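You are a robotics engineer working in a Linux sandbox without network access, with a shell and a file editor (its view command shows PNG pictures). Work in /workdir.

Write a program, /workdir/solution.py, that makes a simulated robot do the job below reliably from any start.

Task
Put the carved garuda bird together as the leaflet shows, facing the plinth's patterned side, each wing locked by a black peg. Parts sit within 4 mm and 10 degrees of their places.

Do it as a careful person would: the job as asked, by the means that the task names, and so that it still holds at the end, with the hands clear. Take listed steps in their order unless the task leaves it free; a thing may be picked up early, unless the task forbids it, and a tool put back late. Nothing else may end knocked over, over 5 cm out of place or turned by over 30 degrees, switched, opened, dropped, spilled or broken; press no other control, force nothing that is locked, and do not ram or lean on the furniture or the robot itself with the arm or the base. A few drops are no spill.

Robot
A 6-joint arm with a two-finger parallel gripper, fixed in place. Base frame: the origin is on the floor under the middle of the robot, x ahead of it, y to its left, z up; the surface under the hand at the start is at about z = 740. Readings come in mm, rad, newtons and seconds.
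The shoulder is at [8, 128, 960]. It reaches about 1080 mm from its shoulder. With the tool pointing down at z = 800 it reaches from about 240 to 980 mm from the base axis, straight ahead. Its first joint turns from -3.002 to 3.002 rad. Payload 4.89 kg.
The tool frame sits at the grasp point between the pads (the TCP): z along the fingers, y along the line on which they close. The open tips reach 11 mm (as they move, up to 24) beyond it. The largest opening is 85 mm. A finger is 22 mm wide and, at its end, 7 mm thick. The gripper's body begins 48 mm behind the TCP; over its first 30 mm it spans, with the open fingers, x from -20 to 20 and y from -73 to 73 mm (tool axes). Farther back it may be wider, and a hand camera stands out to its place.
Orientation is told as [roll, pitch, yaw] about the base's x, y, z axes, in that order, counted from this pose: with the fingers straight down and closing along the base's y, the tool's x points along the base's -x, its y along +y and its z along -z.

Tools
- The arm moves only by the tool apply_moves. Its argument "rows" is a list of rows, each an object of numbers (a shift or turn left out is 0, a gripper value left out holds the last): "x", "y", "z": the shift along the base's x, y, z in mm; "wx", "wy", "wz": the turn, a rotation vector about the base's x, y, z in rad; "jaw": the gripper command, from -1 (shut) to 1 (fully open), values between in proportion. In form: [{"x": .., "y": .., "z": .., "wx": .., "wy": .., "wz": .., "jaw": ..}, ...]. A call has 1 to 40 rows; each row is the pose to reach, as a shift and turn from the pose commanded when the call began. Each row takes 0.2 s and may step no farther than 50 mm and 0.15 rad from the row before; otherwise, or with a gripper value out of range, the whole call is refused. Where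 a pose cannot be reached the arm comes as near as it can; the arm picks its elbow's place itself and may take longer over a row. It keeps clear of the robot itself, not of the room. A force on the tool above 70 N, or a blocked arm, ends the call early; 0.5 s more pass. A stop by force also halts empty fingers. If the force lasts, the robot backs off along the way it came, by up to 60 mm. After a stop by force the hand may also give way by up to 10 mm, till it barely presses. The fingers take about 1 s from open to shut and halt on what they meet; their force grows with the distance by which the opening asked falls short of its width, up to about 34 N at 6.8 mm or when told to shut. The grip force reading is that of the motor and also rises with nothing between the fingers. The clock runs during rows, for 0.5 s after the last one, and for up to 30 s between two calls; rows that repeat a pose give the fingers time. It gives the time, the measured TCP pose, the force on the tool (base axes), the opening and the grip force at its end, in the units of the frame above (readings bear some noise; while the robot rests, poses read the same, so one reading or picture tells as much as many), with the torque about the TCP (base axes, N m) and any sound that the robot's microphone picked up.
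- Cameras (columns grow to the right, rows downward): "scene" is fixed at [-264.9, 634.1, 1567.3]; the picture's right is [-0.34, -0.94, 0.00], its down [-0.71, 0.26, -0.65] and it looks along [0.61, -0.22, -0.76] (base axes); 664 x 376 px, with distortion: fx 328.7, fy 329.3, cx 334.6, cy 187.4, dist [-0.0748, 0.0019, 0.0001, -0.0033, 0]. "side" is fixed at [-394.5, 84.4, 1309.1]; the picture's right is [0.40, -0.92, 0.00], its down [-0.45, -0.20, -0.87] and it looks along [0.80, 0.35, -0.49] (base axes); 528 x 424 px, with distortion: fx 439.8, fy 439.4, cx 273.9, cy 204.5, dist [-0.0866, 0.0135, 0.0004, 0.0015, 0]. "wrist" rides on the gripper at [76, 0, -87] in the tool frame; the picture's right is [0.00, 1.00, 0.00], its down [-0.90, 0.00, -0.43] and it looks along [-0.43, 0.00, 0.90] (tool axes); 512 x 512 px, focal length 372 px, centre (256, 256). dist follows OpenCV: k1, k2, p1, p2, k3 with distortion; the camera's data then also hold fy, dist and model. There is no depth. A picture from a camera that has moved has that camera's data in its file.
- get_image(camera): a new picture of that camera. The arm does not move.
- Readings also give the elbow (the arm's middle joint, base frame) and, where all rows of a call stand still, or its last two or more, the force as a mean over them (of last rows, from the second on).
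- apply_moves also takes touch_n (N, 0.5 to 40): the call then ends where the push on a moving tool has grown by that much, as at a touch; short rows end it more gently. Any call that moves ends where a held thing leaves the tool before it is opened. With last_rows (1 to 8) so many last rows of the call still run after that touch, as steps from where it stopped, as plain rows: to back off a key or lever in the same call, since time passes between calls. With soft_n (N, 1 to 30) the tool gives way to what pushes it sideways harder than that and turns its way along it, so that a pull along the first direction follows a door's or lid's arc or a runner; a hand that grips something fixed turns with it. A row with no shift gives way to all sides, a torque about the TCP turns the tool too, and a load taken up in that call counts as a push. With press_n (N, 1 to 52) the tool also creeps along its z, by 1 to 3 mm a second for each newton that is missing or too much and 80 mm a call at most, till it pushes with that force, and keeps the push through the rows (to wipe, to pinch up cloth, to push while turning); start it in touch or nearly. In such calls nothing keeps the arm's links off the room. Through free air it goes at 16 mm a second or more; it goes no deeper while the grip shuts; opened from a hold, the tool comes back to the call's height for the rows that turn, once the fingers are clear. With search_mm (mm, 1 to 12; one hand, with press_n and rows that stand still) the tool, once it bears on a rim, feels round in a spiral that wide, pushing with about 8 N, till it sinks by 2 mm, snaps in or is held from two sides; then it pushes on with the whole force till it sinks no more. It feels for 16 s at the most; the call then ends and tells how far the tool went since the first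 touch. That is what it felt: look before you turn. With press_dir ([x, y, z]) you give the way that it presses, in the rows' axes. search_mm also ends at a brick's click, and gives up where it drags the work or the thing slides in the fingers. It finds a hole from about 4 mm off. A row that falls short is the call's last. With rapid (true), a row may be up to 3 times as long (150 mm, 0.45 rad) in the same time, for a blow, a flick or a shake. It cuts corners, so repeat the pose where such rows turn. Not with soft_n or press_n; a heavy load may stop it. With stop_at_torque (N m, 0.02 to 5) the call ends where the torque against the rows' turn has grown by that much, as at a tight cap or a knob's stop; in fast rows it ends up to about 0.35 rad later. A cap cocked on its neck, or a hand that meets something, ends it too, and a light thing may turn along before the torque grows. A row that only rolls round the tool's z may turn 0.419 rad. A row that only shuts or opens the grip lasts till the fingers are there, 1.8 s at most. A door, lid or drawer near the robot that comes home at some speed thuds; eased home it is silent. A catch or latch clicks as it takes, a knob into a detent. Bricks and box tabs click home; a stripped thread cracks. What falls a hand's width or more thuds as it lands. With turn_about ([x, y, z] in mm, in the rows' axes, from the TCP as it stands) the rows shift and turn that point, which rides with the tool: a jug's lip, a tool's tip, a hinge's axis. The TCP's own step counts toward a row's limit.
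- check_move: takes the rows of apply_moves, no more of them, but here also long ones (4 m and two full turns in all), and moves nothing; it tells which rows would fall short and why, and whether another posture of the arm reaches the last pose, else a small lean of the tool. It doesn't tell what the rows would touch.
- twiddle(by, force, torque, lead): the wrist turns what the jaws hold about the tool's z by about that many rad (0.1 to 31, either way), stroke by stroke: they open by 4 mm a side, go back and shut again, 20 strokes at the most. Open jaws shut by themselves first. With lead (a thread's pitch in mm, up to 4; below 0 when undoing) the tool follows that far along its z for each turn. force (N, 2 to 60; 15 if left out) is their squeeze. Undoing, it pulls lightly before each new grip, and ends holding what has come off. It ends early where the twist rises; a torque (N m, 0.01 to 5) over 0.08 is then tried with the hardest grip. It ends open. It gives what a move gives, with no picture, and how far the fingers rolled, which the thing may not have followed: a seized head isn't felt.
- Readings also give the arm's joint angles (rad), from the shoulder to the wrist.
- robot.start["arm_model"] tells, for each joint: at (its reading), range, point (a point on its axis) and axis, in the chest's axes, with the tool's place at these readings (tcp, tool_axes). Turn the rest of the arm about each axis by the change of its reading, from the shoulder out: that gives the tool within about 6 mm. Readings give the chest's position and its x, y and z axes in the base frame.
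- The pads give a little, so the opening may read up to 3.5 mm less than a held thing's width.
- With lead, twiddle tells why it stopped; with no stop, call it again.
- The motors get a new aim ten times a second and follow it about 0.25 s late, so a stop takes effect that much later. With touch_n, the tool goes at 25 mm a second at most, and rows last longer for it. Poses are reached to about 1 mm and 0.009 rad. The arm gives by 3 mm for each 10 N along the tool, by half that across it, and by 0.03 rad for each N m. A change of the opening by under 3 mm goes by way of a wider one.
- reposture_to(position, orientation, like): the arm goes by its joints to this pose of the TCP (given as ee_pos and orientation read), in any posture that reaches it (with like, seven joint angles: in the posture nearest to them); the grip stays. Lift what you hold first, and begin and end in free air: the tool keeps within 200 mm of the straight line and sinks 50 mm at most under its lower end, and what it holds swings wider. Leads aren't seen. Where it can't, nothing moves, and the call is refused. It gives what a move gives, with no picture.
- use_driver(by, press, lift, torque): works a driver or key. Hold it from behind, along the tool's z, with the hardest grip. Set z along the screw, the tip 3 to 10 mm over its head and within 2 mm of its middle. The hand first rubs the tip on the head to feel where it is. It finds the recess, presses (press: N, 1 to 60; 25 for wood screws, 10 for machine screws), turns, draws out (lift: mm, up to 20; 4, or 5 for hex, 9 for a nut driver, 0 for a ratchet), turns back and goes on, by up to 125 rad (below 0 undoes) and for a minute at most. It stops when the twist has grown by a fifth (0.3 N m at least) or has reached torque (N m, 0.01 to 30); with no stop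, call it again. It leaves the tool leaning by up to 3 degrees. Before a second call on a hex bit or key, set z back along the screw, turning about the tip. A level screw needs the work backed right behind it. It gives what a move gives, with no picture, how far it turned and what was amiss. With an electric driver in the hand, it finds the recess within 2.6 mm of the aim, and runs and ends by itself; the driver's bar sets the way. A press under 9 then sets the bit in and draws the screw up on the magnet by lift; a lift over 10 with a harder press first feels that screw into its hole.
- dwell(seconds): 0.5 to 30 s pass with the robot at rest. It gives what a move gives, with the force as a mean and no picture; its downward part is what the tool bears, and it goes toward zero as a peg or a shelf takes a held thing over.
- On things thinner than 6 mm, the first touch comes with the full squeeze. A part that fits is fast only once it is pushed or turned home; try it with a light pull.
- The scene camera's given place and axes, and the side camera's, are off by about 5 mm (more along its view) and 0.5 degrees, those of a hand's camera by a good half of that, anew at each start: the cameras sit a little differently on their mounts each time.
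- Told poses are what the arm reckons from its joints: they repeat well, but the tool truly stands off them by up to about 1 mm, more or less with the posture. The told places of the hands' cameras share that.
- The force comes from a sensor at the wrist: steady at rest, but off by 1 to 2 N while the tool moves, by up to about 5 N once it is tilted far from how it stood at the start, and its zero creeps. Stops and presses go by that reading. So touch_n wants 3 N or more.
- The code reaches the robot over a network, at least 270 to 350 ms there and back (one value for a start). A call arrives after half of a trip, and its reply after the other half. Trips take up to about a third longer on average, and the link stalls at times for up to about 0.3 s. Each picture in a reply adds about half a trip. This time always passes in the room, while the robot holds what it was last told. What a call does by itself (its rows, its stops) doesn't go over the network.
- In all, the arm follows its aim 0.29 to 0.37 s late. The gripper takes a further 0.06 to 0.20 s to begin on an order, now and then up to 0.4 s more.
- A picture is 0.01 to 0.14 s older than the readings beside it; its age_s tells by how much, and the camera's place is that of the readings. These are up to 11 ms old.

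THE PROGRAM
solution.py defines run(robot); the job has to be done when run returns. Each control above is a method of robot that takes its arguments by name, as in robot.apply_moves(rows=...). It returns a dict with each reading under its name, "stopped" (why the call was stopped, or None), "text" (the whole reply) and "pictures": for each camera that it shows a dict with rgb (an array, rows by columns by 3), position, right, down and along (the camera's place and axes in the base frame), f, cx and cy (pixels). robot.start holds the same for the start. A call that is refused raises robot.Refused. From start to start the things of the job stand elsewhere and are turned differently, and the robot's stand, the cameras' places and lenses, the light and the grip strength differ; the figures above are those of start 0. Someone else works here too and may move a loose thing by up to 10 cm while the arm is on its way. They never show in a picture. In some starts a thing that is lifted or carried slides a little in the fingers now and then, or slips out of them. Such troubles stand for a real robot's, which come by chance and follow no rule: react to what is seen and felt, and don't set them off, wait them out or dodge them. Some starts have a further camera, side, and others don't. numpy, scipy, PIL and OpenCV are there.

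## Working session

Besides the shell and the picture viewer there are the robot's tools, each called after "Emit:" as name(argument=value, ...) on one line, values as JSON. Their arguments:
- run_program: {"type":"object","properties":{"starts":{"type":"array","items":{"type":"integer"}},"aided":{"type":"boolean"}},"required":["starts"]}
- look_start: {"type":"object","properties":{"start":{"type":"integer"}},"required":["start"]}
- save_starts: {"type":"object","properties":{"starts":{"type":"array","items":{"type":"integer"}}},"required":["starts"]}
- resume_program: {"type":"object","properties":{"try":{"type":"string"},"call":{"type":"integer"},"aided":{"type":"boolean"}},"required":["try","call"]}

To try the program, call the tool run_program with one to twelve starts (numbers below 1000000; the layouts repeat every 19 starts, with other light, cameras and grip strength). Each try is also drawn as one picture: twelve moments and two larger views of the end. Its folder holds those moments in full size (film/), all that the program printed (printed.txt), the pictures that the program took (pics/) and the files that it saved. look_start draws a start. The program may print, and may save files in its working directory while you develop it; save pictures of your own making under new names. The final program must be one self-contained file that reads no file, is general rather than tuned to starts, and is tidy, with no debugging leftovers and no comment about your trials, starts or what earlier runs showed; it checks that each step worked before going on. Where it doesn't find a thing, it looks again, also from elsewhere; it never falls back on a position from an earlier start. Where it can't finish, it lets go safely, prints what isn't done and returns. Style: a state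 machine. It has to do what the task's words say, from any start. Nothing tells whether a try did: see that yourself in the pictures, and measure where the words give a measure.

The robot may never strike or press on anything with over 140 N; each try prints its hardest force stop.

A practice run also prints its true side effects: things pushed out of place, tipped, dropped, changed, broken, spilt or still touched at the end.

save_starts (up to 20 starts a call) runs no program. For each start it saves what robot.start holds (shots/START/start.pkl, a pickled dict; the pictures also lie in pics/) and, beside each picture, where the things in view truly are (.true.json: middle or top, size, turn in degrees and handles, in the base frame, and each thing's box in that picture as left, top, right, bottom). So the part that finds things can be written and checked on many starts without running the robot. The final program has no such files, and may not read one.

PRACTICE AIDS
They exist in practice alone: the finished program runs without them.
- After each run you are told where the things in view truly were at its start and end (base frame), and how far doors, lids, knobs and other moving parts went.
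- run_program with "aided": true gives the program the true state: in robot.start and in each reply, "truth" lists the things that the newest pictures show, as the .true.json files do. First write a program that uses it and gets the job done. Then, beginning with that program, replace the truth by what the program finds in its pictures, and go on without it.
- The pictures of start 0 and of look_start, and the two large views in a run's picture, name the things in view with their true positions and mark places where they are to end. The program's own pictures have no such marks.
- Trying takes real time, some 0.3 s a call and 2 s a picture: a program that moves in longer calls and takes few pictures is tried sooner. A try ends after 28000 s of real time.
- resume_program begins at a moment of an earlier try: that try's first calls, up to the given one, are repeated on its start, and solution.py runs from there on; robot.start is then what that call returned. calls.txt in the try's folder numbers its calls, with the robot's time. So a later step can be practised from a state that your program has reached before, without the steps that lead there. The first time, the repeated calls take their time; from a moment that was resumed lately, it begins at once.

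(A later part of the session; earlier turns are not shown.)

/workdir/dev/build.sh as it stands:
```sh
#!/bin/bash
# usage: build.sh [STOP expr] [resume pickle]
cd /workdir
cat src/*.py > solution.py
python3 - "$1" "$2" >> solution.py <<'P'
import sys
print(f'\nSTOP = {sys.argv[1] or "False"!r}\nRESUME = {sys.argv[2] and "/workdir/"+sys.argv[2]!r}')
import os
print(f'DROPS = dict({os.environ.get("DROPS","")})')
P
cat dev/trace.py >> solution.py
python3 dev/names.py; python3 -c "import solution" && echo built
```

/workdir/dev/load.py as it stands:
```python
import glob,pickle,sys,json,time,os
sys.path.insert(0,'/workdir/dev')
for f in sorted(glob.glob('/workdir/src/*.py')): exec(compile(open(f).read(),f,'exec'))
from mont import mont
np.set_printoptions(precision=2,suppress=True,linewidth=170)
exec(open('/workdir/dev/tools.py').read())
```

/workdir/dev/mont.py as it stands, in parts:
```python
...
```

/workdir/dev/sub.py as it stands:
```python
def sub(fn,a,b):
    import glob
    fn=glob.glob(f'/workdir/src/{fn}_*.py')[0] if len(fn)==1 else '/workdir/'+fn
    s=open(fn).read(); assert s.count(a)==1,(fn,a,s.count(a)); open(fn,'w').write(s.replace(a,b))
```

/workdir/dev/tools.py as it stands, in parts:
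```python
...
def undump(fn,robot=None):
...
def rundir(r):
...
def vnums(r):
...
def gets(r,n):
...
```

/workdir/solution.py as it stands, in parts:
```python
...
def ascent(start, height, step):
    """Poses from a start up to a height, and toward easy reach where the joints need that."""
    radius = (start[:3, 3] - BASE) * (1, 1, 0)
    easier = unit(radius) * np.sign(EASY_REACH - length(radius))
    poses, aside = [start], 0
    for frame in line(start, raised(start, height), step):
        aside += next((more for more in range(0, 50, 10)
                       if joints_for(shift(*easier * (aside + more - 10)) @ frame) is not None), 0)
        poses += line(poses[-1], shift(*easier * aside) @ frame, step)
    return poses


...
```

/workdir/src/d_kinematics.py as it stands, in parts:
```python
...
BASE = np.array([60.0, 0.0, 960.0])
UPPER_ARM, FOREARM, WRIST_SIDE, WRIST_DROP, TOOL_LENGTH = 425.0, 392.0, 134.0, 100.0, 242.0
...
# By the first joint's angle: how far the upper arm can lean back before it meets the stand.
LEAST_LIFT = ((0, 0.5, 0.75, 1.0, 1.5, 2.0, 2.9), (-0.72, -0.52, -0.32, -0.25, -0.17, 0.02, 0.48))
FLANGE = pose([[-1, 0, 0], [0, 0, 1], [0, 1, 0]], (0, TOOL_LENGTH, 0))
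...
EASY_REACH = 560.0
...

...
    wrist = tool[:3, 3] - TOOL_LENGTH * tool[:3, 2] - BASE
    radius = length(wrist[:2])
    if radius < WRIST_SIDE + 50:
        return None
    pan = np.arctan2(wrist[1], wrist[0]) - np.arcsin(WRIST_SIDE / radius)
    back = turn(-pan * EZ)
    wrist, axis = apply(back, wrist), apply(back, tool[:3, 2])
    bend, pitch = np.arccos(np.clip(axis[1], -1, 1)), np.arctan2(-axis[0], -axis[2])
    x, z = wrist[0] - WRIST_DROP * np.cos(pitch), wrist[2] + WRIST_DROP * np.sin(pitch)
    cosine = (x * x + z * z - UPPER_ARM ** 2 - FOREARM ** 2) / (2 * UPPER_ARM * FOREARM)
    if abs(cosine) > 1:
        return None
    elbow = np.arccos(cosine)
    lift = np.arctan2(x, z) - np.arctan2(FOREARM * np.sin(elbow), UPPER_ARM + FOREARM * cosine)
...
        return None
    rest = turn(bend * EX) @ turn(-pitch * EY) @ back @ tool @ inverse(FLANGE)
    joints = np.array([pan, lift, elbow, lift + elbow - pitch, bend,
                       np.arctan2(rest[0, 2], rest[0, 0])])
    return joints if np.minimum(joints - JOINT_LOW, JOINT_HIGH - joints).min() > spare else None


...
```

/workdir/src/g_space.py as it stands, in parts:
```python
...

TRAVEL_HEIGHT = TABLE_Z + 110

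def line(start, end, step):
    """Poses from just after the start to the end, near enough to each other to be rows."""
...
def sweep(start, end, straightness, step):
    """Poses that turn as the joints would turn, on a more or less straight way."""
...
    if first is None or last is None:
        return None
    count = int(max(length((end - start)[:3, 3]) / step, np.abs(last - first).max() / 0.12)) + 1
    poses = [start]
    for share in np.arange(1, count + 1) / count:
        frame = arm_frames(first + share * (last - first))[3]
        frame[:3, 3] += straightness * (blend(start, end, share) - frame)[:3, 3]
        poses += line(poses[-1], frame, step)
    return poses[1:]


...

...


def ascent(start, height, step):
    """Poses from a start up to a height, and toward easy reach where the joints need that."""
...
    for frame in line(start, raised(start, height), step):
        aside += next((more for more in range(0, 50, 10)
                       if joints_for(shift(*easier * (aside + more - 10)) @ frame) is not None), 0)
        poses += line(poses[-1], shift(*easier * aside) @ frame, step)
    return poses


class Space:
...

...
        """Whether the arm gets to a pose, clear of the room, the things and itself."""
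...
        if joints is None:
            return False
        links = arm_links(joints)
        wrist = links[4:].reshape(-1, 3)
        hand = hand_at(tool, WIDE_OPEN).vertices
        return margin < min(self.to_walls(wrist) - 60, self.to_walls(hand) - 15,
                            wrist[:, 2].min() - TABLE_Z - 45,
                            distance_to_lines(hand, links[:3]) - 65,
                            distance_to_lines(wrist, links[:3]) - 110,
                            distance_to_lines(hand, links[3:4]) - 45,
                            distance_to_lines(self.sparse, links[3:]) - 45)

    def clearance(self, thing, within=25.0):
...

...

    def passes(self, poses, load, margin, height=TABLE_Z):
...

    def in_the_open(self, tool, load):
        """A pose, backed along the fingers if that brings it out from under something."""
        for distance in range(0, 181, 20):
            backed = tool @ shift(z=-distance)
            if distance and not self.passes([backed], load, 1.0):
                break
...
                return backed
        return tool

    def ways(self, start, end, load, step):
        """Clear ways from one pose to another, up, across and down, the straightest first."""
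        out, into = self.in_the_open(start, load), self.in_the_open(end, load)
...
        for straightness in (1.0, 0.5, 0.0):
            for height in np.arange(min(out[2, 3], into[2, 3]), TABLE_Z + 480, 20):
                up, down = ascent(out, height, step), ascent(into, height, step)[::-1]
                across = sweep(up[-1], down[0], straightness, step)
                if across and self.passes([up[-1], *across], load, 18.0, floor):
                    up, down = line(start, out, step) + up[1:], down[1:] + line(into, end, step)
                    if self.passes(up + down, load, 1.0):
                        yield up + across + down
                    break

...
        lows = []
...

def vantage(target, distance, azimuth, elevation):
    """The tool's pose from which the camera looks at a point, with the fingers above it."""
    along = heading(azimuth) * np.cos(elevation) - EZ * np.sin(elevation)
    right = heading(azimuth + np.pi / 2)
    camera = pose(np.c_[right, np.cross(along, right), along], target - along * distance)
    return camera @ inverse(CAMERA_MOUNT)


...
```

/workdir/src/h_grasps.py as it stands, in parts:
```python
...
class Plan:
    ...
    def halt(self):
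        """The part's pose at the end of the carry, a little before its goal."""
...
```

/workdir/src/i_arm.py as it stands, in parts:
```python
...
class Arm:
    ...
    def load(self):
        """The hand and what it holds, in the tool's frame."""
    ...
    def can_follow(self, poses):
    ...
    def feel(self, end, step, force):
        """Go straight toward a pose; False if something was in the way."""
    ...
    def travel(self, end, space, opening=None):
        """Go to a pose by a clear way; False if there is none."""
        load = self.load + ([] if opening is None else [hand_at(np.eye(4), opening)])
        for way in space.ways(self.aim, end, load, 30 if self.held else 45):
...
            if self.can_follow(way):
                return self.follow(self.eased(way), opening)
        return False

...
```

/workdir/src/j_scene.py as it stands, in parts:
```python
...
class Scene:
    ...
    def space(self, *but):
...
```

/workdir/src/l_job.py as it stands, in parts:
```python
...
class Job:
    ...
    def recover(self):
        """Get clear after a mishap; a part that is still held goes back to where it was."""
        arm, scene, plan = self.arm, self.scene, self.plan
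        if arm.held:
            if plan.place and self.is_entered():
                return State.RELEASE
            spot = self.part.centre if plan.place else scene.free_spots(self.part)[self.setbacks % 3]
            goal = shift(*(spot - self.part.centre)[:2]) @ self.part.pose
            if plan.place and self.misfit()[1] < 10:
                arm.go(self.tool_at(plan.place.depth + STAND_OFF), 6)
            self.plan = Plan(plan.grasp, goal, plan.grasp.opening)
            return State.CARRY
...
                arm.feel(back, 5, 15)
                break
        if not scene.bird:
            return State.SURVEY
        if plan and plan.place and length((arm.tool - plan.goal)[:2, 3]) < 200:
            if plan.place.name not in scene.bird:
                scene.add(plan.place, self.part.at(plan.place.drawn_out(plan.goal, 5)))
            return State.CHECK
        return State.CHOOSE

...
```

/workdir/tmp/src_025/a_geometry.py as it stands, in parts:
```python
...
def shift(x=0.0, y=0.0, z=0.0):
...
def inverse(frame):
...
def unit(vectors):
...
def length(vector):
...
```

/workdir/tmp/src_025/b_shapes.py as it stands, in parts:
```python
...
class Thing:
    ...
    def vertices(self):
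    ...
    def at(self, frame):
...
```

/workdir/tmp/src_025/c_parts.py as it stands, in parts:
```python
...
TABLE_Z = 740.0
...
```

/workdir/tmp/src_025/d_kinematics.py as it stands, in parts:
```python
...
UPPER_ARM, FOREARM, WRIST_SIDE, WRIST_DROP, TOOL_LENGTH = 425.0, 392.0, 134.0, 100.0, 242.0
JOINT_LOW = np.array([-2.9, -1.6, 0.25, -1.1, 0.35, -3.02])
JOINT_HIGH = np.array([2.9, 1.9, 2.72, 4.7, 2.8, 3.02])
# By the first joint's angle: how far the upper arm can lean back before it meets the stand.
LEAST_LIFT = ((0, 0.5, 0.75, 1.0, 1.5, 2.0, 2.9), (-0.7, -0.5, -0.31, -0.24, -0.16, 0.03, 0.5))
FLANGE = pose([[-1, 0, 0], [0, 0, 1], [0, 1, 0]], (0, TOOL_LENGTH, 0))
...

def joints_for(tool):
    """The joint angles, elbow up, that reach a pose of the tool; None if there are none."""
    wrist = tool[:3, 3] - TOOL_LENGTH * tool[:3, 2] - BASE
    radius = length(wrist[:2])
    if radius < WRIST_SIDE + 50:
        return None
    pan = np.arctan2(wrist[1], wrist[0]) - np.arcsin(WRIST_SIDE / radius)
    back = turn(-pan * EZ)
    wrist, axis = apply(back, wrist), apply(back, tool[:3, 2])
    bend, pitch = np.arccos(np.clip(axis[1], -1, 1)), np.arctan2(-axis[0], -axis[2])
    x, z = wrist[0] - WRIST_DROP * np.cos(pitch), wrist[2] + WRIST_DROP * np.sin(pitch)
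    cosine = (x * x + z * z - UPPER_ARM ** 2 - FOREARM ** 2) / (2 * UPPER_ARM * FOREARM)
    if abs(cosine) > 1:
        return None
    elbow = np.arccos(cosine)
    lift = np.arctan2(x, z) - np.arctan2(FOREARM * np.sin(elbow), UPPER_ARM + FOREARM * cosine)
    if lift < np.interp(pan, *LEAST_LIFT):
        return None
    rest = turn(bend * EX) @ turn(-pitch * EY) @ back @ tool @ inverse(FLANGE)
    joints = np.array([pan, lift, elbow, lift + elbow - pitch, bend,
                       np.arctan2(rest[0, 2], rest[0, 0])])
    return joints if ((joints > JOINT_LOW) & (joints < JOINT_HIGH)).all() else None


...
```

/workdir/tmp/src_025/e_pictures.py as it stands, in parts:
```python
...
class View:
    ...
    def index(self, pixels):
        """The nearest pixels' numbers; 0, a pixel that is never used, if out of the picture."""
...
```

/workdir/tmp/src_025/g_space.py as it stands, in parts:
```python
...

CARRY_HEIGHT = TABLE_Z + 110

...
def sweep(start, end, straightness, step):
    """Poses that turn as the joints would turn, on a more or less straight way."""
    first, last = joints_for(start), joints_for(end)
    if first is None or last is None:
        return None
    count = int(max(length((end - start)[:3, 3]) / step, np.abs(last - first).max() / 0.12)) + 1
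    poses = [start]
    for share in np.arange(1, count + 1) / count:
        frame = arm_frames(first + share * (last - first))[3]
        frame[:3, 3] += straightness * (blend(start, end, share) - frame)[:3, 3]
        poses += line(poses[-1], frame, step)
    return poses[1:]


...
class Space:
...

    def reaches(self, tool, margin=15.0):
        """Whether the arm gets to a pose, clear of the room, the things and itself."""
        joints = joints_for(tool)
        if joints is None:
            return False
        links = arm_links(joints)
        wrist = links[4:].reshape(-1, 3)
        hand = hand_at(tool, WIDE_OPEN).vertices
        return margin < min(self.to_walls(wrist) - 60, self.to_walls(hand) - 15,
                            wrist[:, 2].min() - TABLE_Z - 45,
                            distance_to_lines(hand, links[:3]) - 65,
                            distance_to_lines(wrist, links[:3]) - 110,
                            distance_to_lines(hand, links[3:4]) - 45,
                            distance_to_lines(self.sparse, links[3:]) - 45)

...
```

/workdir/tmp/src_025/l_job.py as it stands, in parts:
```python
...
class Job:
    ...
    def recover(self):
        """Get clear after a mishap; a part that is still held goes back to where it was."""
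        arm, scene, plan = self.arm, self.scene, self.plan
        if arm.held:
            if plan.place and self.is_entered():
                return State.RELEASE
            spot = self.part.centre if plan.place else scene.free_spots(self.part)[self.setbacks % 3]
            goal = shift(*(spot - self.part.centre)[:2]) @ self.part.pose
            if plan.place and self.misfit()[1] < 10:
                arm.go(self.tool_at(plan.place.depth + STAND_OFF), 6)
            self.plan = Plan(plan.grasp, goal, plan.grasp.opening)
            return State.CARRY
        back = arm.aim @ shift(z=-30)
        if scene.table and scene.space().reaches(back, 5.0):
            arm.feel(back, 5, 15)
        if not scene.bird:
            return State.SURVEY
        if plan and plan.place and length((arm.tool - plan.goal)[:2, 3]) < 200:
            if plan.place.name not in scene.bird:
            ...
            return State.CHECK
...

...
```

```bash
cd /workdir; W=200 dev/lg 025_start22 183 196 "^==|lean|j-1|plans" ; python3 - <<'E'
exec(open('dev/sub.py').read())
sub('d',"""JOINT_LOW = np.array([-2.9, -1.6, 0.25, -1.1, 0.35, -3.02])
JOINT_HIGH = np.array([2.9, 1.9, 2.72, 4.7, 2.8, 3.02])""","""JOINT_LOW = np.array([-2.92, -1.62, 0.23, -1.12, 0.33, -3.04])
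JOINT_HIGH = np.array([2.92, 1.92, 2.74, 4.72, 2.82, 3.04])""")
sub('d',"(-0.7, -0.5, -0.31, -0.24, -0.16, 0.03, 0.5))","(-0.72, -0.52, -0.32, -0.25, -0.17, 0.02, 0.48))")
sub('d','''def joints_for(tool):
    """The joint angles, elbow up, that reach a pose of the tool; None if there are none."""''','''def joints_for(tool, spare=0.02):
    """The joint angles, elbow up and short of their limits, that reach a pose; or None."""''')
sub('d',"if lift < np.interp(pan, *LEAST_LIFT):","if lift - spare < np.interp(pan, *LEAST_LIFT):")
sub('d',"((joints > JOINT_LOW) & (joints < JOINT_HIGH)).all() else None","np.minimum(joints - JOINT_LOW, JOINT_HIGH - joints).min() > spare else None")
sub('g','''    first, last = joints_for(start), joints_for(end)
    if first is None or''','''    first, last = joints_for(start, 0), joints_for(end, 0)
    if first is None or''')
sub('g','''    first, last = joints_for(start), joints_for(end)
    return 0.0''','''    first, last = joints_for(start, 0), joints_for(end, 0)
    return 0.0''')
sub('g','''    def reaches(self, tool, margin=15.0):
        """Whether the arm gets to a pose, clear of the room, the things and itself."""
        joints = joints_for(tool)
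''','''    def reaches(self, tool, passing=False):
        """Whether the arm gets to a pose, clear of the room, the things and itself."""
        joints, margin = (joints_for(tool, 0), 5) if passing else (joints_for(tool), 15)
''')
s=open('src/g_space.py').read()
a=s.index('    def passes(self'); b=s.index('def vantage(')
s=s[:a]+'''    def is_clear(self, tool, load, margin, height=TABLE_Z):
        """Whether the things that ride on the tool are clear of the others, and above a height."""
        return all(thing.vertices[:, 2].min() >= height and self.clearance(thing, margin) > margin - 1e-6
                   for thing in (rider.at(tool @ rider.pose) for rider in load))

    def passes(self, poses, load, margin, height=TABLE_Z):
        return (all(self.is_clear(tool, load, margin, height) for tool in poses)
                and all(self.reaches(tool, passing=True) for tool in poses))

    def in_the_open(self, tool, load):
        """A pose, backed along the fingers if that brings it out from under something."""
        for distance in range(0, 181, 20):
            backed = tool @ shift(z=-distance)
            if distance and not self.passes([backed], load, 1.0):
                break
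            if all(self.is_clear(shift(z=up) @ backed, load, 1.0) for up in (10, 25, 45, 70, 100)):
                return backed
        return tool

    def ways(self, start, end, load, step):
        """Clear ways from one pose to another, up, across and down, the straightest first."""
        out, into = self.in_the_open(start, load), self.in_the_open(end, load)
        floor = max(self.floor, TRAVEL_HEIGHT * (length((into - out)[:2, 3]) > 150))
        for straightness in (1.0, 0.5, 0.0):
            for height in np.arange(min(out[2, 3], into[2, 3]), TABLE_Z + 480, 20):
                up, down = ascent(out, height, step), ascent(into, height, step)[::-1]
                across = sweep(up[-1], down[0], straightness, step)
                if across and self.passes([up[-1], *across], load, 18.0, floor):
                    up, down = line(start, out, step) + up[1:], down[1:] + line(into, end, step)
                    if self.passes(up + down, load, 1.0):
                        yield up + across + down
                    break

    def lowered(self, start, way, load, step):
        """A way brought down over the things beneath it, so that nothing has far to fall."""
        lows = []
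        for tool in way[:-1]:
            while self.passes([shift(z=-10) @ tool], load, 22.0, self.floor):
                tool = shift(z=-10) @ tool
            lows.append(tool[2, 3])
        heights = ndimage.maximum_filter1d([start[2, 3], *lows, way[-1][2, 3]], 3)
        poses = [start]
        for tool, height in zip(way, heights[1:]):
            poses += line(poses[-1], shift(z=min(0.0, height - tool[2, 3])) @ tool, step)
        return poses[1:] if len(poses) > 1 and self.passes(poses[1:], load, 1.0) else way


'''+s[b:]
s=s.replace('CARRY_HEIGHT','TRAVEL_HEIGHT')
open('src/g_space.py','w').write(s)
sub('g','''    radius = (start[:3, 3] - BASE) * (1, 1, 0)
    easier = unit(radius) * np.sign(EASY_REACH - length(radius))
    poses, aside = [start], 0
''','''    poses, easier, aside = [start], toward_easy_reach(start), 0
''')
sub('g','''def ascent(''','''def toward_easy_reach(tool):
    radius = (tool[:3, 3] - BASE) * (1, 1, 0)
    return unit(radius) * np.sign(EASY_REACH - length(radius))


def ascent(''')
sub('i','''            if self.can_follow(way):
''','''            if self.held:
                way = space.lowered(self.aim, way, load, 36)
            if self.can_follow(way):
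''')
sub('l','''        back = arm.aim @ shift(z=-30)
        if scene.table and scene.space().reaches(back, 5.0):
            arm.feel(back, 5, 15)
''','''        for aside in (0, 20, 50) if scene.table else ():
            back = shift(*toward_easy_reach(arm.aim) * aside) @ arm.aim @ shift(z=-30)
            if scene.space().reaches(back):
                arm.feel(back, 5, 15)
                break
''')
E
grep -n "reaches(" src/*.py | cut -c1-140; W=200 dev/lg 027_start10 100 135 "^==|DROP|move" | tail -12;  W=200 dev/lg 027_start11 100 140 "^==|DROP|move" | grep -B3 -A1 DROP; grep -h DROP runs/027*/log.txt
```

```text
== APPROACH wing #185 clock 340.8 cpu 55 real 419
 plans 60 1.3s
 right wing w7 open 31/23 lift 25 cost 0.0 short 0 tcp [48. 0. 24.63] z [ 0. 0. -1.] y [0. 1. 0.] lean 0/0
== PICK wing #187 clock 350.3 cpu 57 real 427
 #190 move 1 [0. 0. 0.] j-1.0 tNone -> [803.7, 368.6, 785.1] F[0.2, 0.0, -0.3] w7.2 
== CARRY wing #191 clock 356.1 cpu 57 real 432
== INSERT wing #195 clock 372.7 cpu 58 real 445
src/g_space.py:65:    def reaches(self, tool, passing=False):
src/g_space.py:92:                and all(self.reaches(tool, passing=True) for tool in poses))
src/h_grasps.py:114:    if not (space.reaches(tool) and space.reaches(backed[-1])):
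src/k_lookout.py:78:                 if space.reaches(tool)
src/l_job.py:285:            if scene.space().reaches(back):
 #123 move 12 [ -0. 0.2 -44.8] j9.0 t6 -> [414.0, -43.3, 778.1] F[0.2, 0.0, -0.3] w80.3 
 #124 move 1 [0. 0. 0.] j-1.0 tNone -> [414.0, -43.3, 778.2] F[0.1, -0.2, -0.3] w56.0 
== CARRY body #125 clock 244.3 cpu 40 real 328
 #126 move 6 [ 0. 0. 25.] j9.0 tNone -> [413.5, -43.0, 802.7] F[0.8, -0.1, -1.5] w56.0 
 #128 FORCED DROP body at [534.4, -41.5, 903.2]
== RECOVER body #128 clock 247.2 cpu 40 real 339
 #129 move 6 [-0. 0.1 30. ] j9.0 t15 -> [534.2, -41.5, 933.1] F[0.4, 0.1, -1.1] w66.4 
== CHECK body #129 clock 254.1 cpu 40 real 341
 #131 move 7 [ 37.9 -14.1 -18.4] j1.0 tNone -> [571.6, -55.7, 914.6] F[0.7, -0.2, -1.0] w85.3 
 #134 move 11 [ 44.2 -28.4 8.2] j1.0 tNone -> [615.8, -83.8, 922.8] F[0.3, 0.3, 0.4] w85.3 
== CHOOSE body #135 clock 261.1 cpu 41 real 352
== SEARCH body #135 clock 261.1 cpu 41 real 352
 #127 move 1 [0. 0. 0.] j-1.0 tNone -> [350.9, 292.1, 777.7] F[0.4, -0.6, -0.3] w55.9 
== CARRY body #128 clock 260.6 cpu 43 real 343
 #129 move 6 [ 0. 0. 25.] j9.0 tNone -> [351.2, 292.1, 802.3] F[0.1, -0.6, -1.5] w55.9 
 #131 FORCED DROP body at [367.8, 299.6, 884.4]
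== RECOVER body #131 clock 263.4 cpu 43 real 348
    #161 FORCED DROP left wing at [647.7, 436.4, 870.6]
    #128 FORCED DROP body at [534.4, -41.5, 903.2]
    #131 FORCED DROP body at [367.8, 299.6, 884.4]
    #68 FORCED DROP left leg at [295.6, 509.9, 932.1]
    #169 FORCED DROP body at [431.3, -55.4, 903.1]
    #131 FORCED DROP body at [358.0, 379.1, 902.8]
    #127 FORCED DROP body at [454.7, 539.4, 903.0]
    #128 FORCED DROP body at [582.1, 466.6, 897.3]
    #227 FORCED DROP left wing at [690.7, 464.8, 891.5]
    #197 FORCED DROP right wing at [379.4, 500.9, 989.0]
    #431 FORCED DROP crest at [229.7, 428.2, 961.7]
    #132 FORCED DROP body at [345.5, 276.2, 902.9]
```

```bash
cd /workdir && W=260 dev/lg 025_start22 190 196 "move|check"; cat > tmp/d.py <<'E'
exec(open('/workdir/dev/load.py').read())
r='025_start22'
for n in vnums(r):
    if 170<n<200:
        d=undump(f'{rundir(r)}/v/{n:04d}.pkl'); print(n,[(t['centre'],t['yaw']) for t in d['truth'] if t['name']=='wing holder'])
j=gets(r,191); arm=j.arm; sp=j.scene.space(); A=shift(z=25)@arm.aim
for way in sp.ways(A,j.plan.halt()@inverse(arm.held.pose),arm.load,30):
    print(len(way))
    for w in way[:14]: print(w[:3,3].round(),joints_for(w),[round(sp.clearance(t.at(w@t.pose)),1) for t in arm.load])
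    L=sp.lowered(A,way,arm.load,36); print([int(w[2,3]) for w in way],[int(w[2,3]) for w in L])
    break
E
python3 tmp/d.py; grep -E "^19[2-5]" runs/025_start22/calls.txt
```

```text
 #190 move 1 [0. 0. 0.] j-1.0 tNone -> [803.7, 368.6, 785.1] F[0.2, 0.0, -0.3] w7.2 
 #192 move 6 [ 0. 0. 25.] j9.0 tNone -> [803.5, 368.6, 810.0] F[0.2, -0.2, -1.1] w7.2 
 #194 move 40 [-252.8 84. 180. ] j9.0 tNone -> [551.7, 452.0, 990.0] F[0.4, -0.2, -0.7] w7.2 
 #195 move 16 [ -81.8 27.2 -110.2] j9.0 tNone -> [469.5, 479.6, 879.7] F[0.2, -0.1, -0.3] w7.2 
173 [([854.0, 333.0, 753.0], 20.0)]
176 [([854.0, 333.0, 753.0], 20.0)]
179 [([854.0, 333.0, 753.0], 20.0)]
182 [([854.0, 333.0, 753.0], 20.0)]
185 [([854.0, 333.0, 753.0], 20.0)]
188 [([854.0, 333.0, 753.0], 20.0)]
191 [([859.0, 341.0, 753.0], 27.0)]
196 [([859.0, 341.0, 753.0], 27.0)]
198 [([859.0, 341.0, 753.0], 27.0)]
55
[805. 369. 840.] [0.3  0.96 0.93 1.89 1.57 2.96] [25.0, 25.0]
[805. 369. 870.] [0.3  0.93 0.9  1.83 1.57 2.96] [25.0, 25.0]
[805. 369. 900.] [0.3  0.91 0.86 1.77 1.57 2.96] [25.0, 25.0]
[805. 369. 930.] [0.3  0.9  0.81 1.71 1.57 2.96] [25.0, 25.0]
[805. 369. 960.] [0.3  0.89 0.75 1.64 1.57 2.96] [25.0, 25.0]
[805. 369. 990.] [0.3  0.88 0.68 1.57 1.57 2.96] [25.0, 25.0]
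[797. 371. 990.] [0.3  0.86 0.72 1.58 1.57 2.84] [25.0, 25.0]
[790. 374. 990.] [0.31 0.84 0.76 1.6  1.57 2.72] [25.0, 25.0]
[783. 376. 990.] [0.31 0.82 0.79 1.62 1.57 2.6 ] [25.0, 25.0]
[775. 379. 990.] [0.32 0.81 0.82 1.63 1.57 2.48] [25.0, 25.0]
[768. 381. 990.] [0.33 0.79 0.85 1.64 1.57 2.36] [25.0, 25.0]
[760. 384. 990.] [0.33 0.77 0.88 1.66 1.57 2.23] [25.0, 25.0]
[753. 386. 990.] [0.34 0.76 0.91 1.67 1.57 2.11] [25.0, 25.0]
[745. 389. 990.] [0.35 0.74 0.94 1.68 1.57 1.99] [25.0, 25.0]
[839, 869, 899, 929, 959, 989, 989, 989, 989, 989, 989, 989, 989, 989, 989, 989, 989, 989, 989, 989, 989, 989, 989, 989, 989, 989, 989, 989, 989, 989, 989, 989, 989, 989, 989, 989, 989, 989, 989, 989, 989, 989, 989, 989, 989, 989, 989, 989, 989, 989, 989, 962, 934, 906, 879] [819, 819, 819, 819, 819, 819, 819, 844, 869, 897, 924, 952, 979, 979, 989, 989, 989, 989, 989, 979, 969, 959, 929, 939, 939, 939, 969, 969, 969, 969, 959, 959, 949, 949, 949, 939, 939, 939, 939, 939, 939, 939, 939, 939, 939, 939, 939, 929, 929, 919, 892, 866, 839, 836, 858, 879]
192 358.9 s apply_moves
193 359.5 s check_move
194 368.5 s apply_moves
195 372.7 s apply_moves
```

```bash
cd /workdir && rm -rf runs/021_* runs/022_* runs/026_* runs/027_start{10,11,13,16,1,2,8} && DROPS="leg=.1,body=.5,wing=.5,peg=.1,tail=.6,neck=.4,head=.7,crest=.7" dev/build.sh "job.setbacks>11"; df -h . | tail -1
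```

```text
unused {'shove'}
built
/dev/vda        252G   20G   62G  25% /
```

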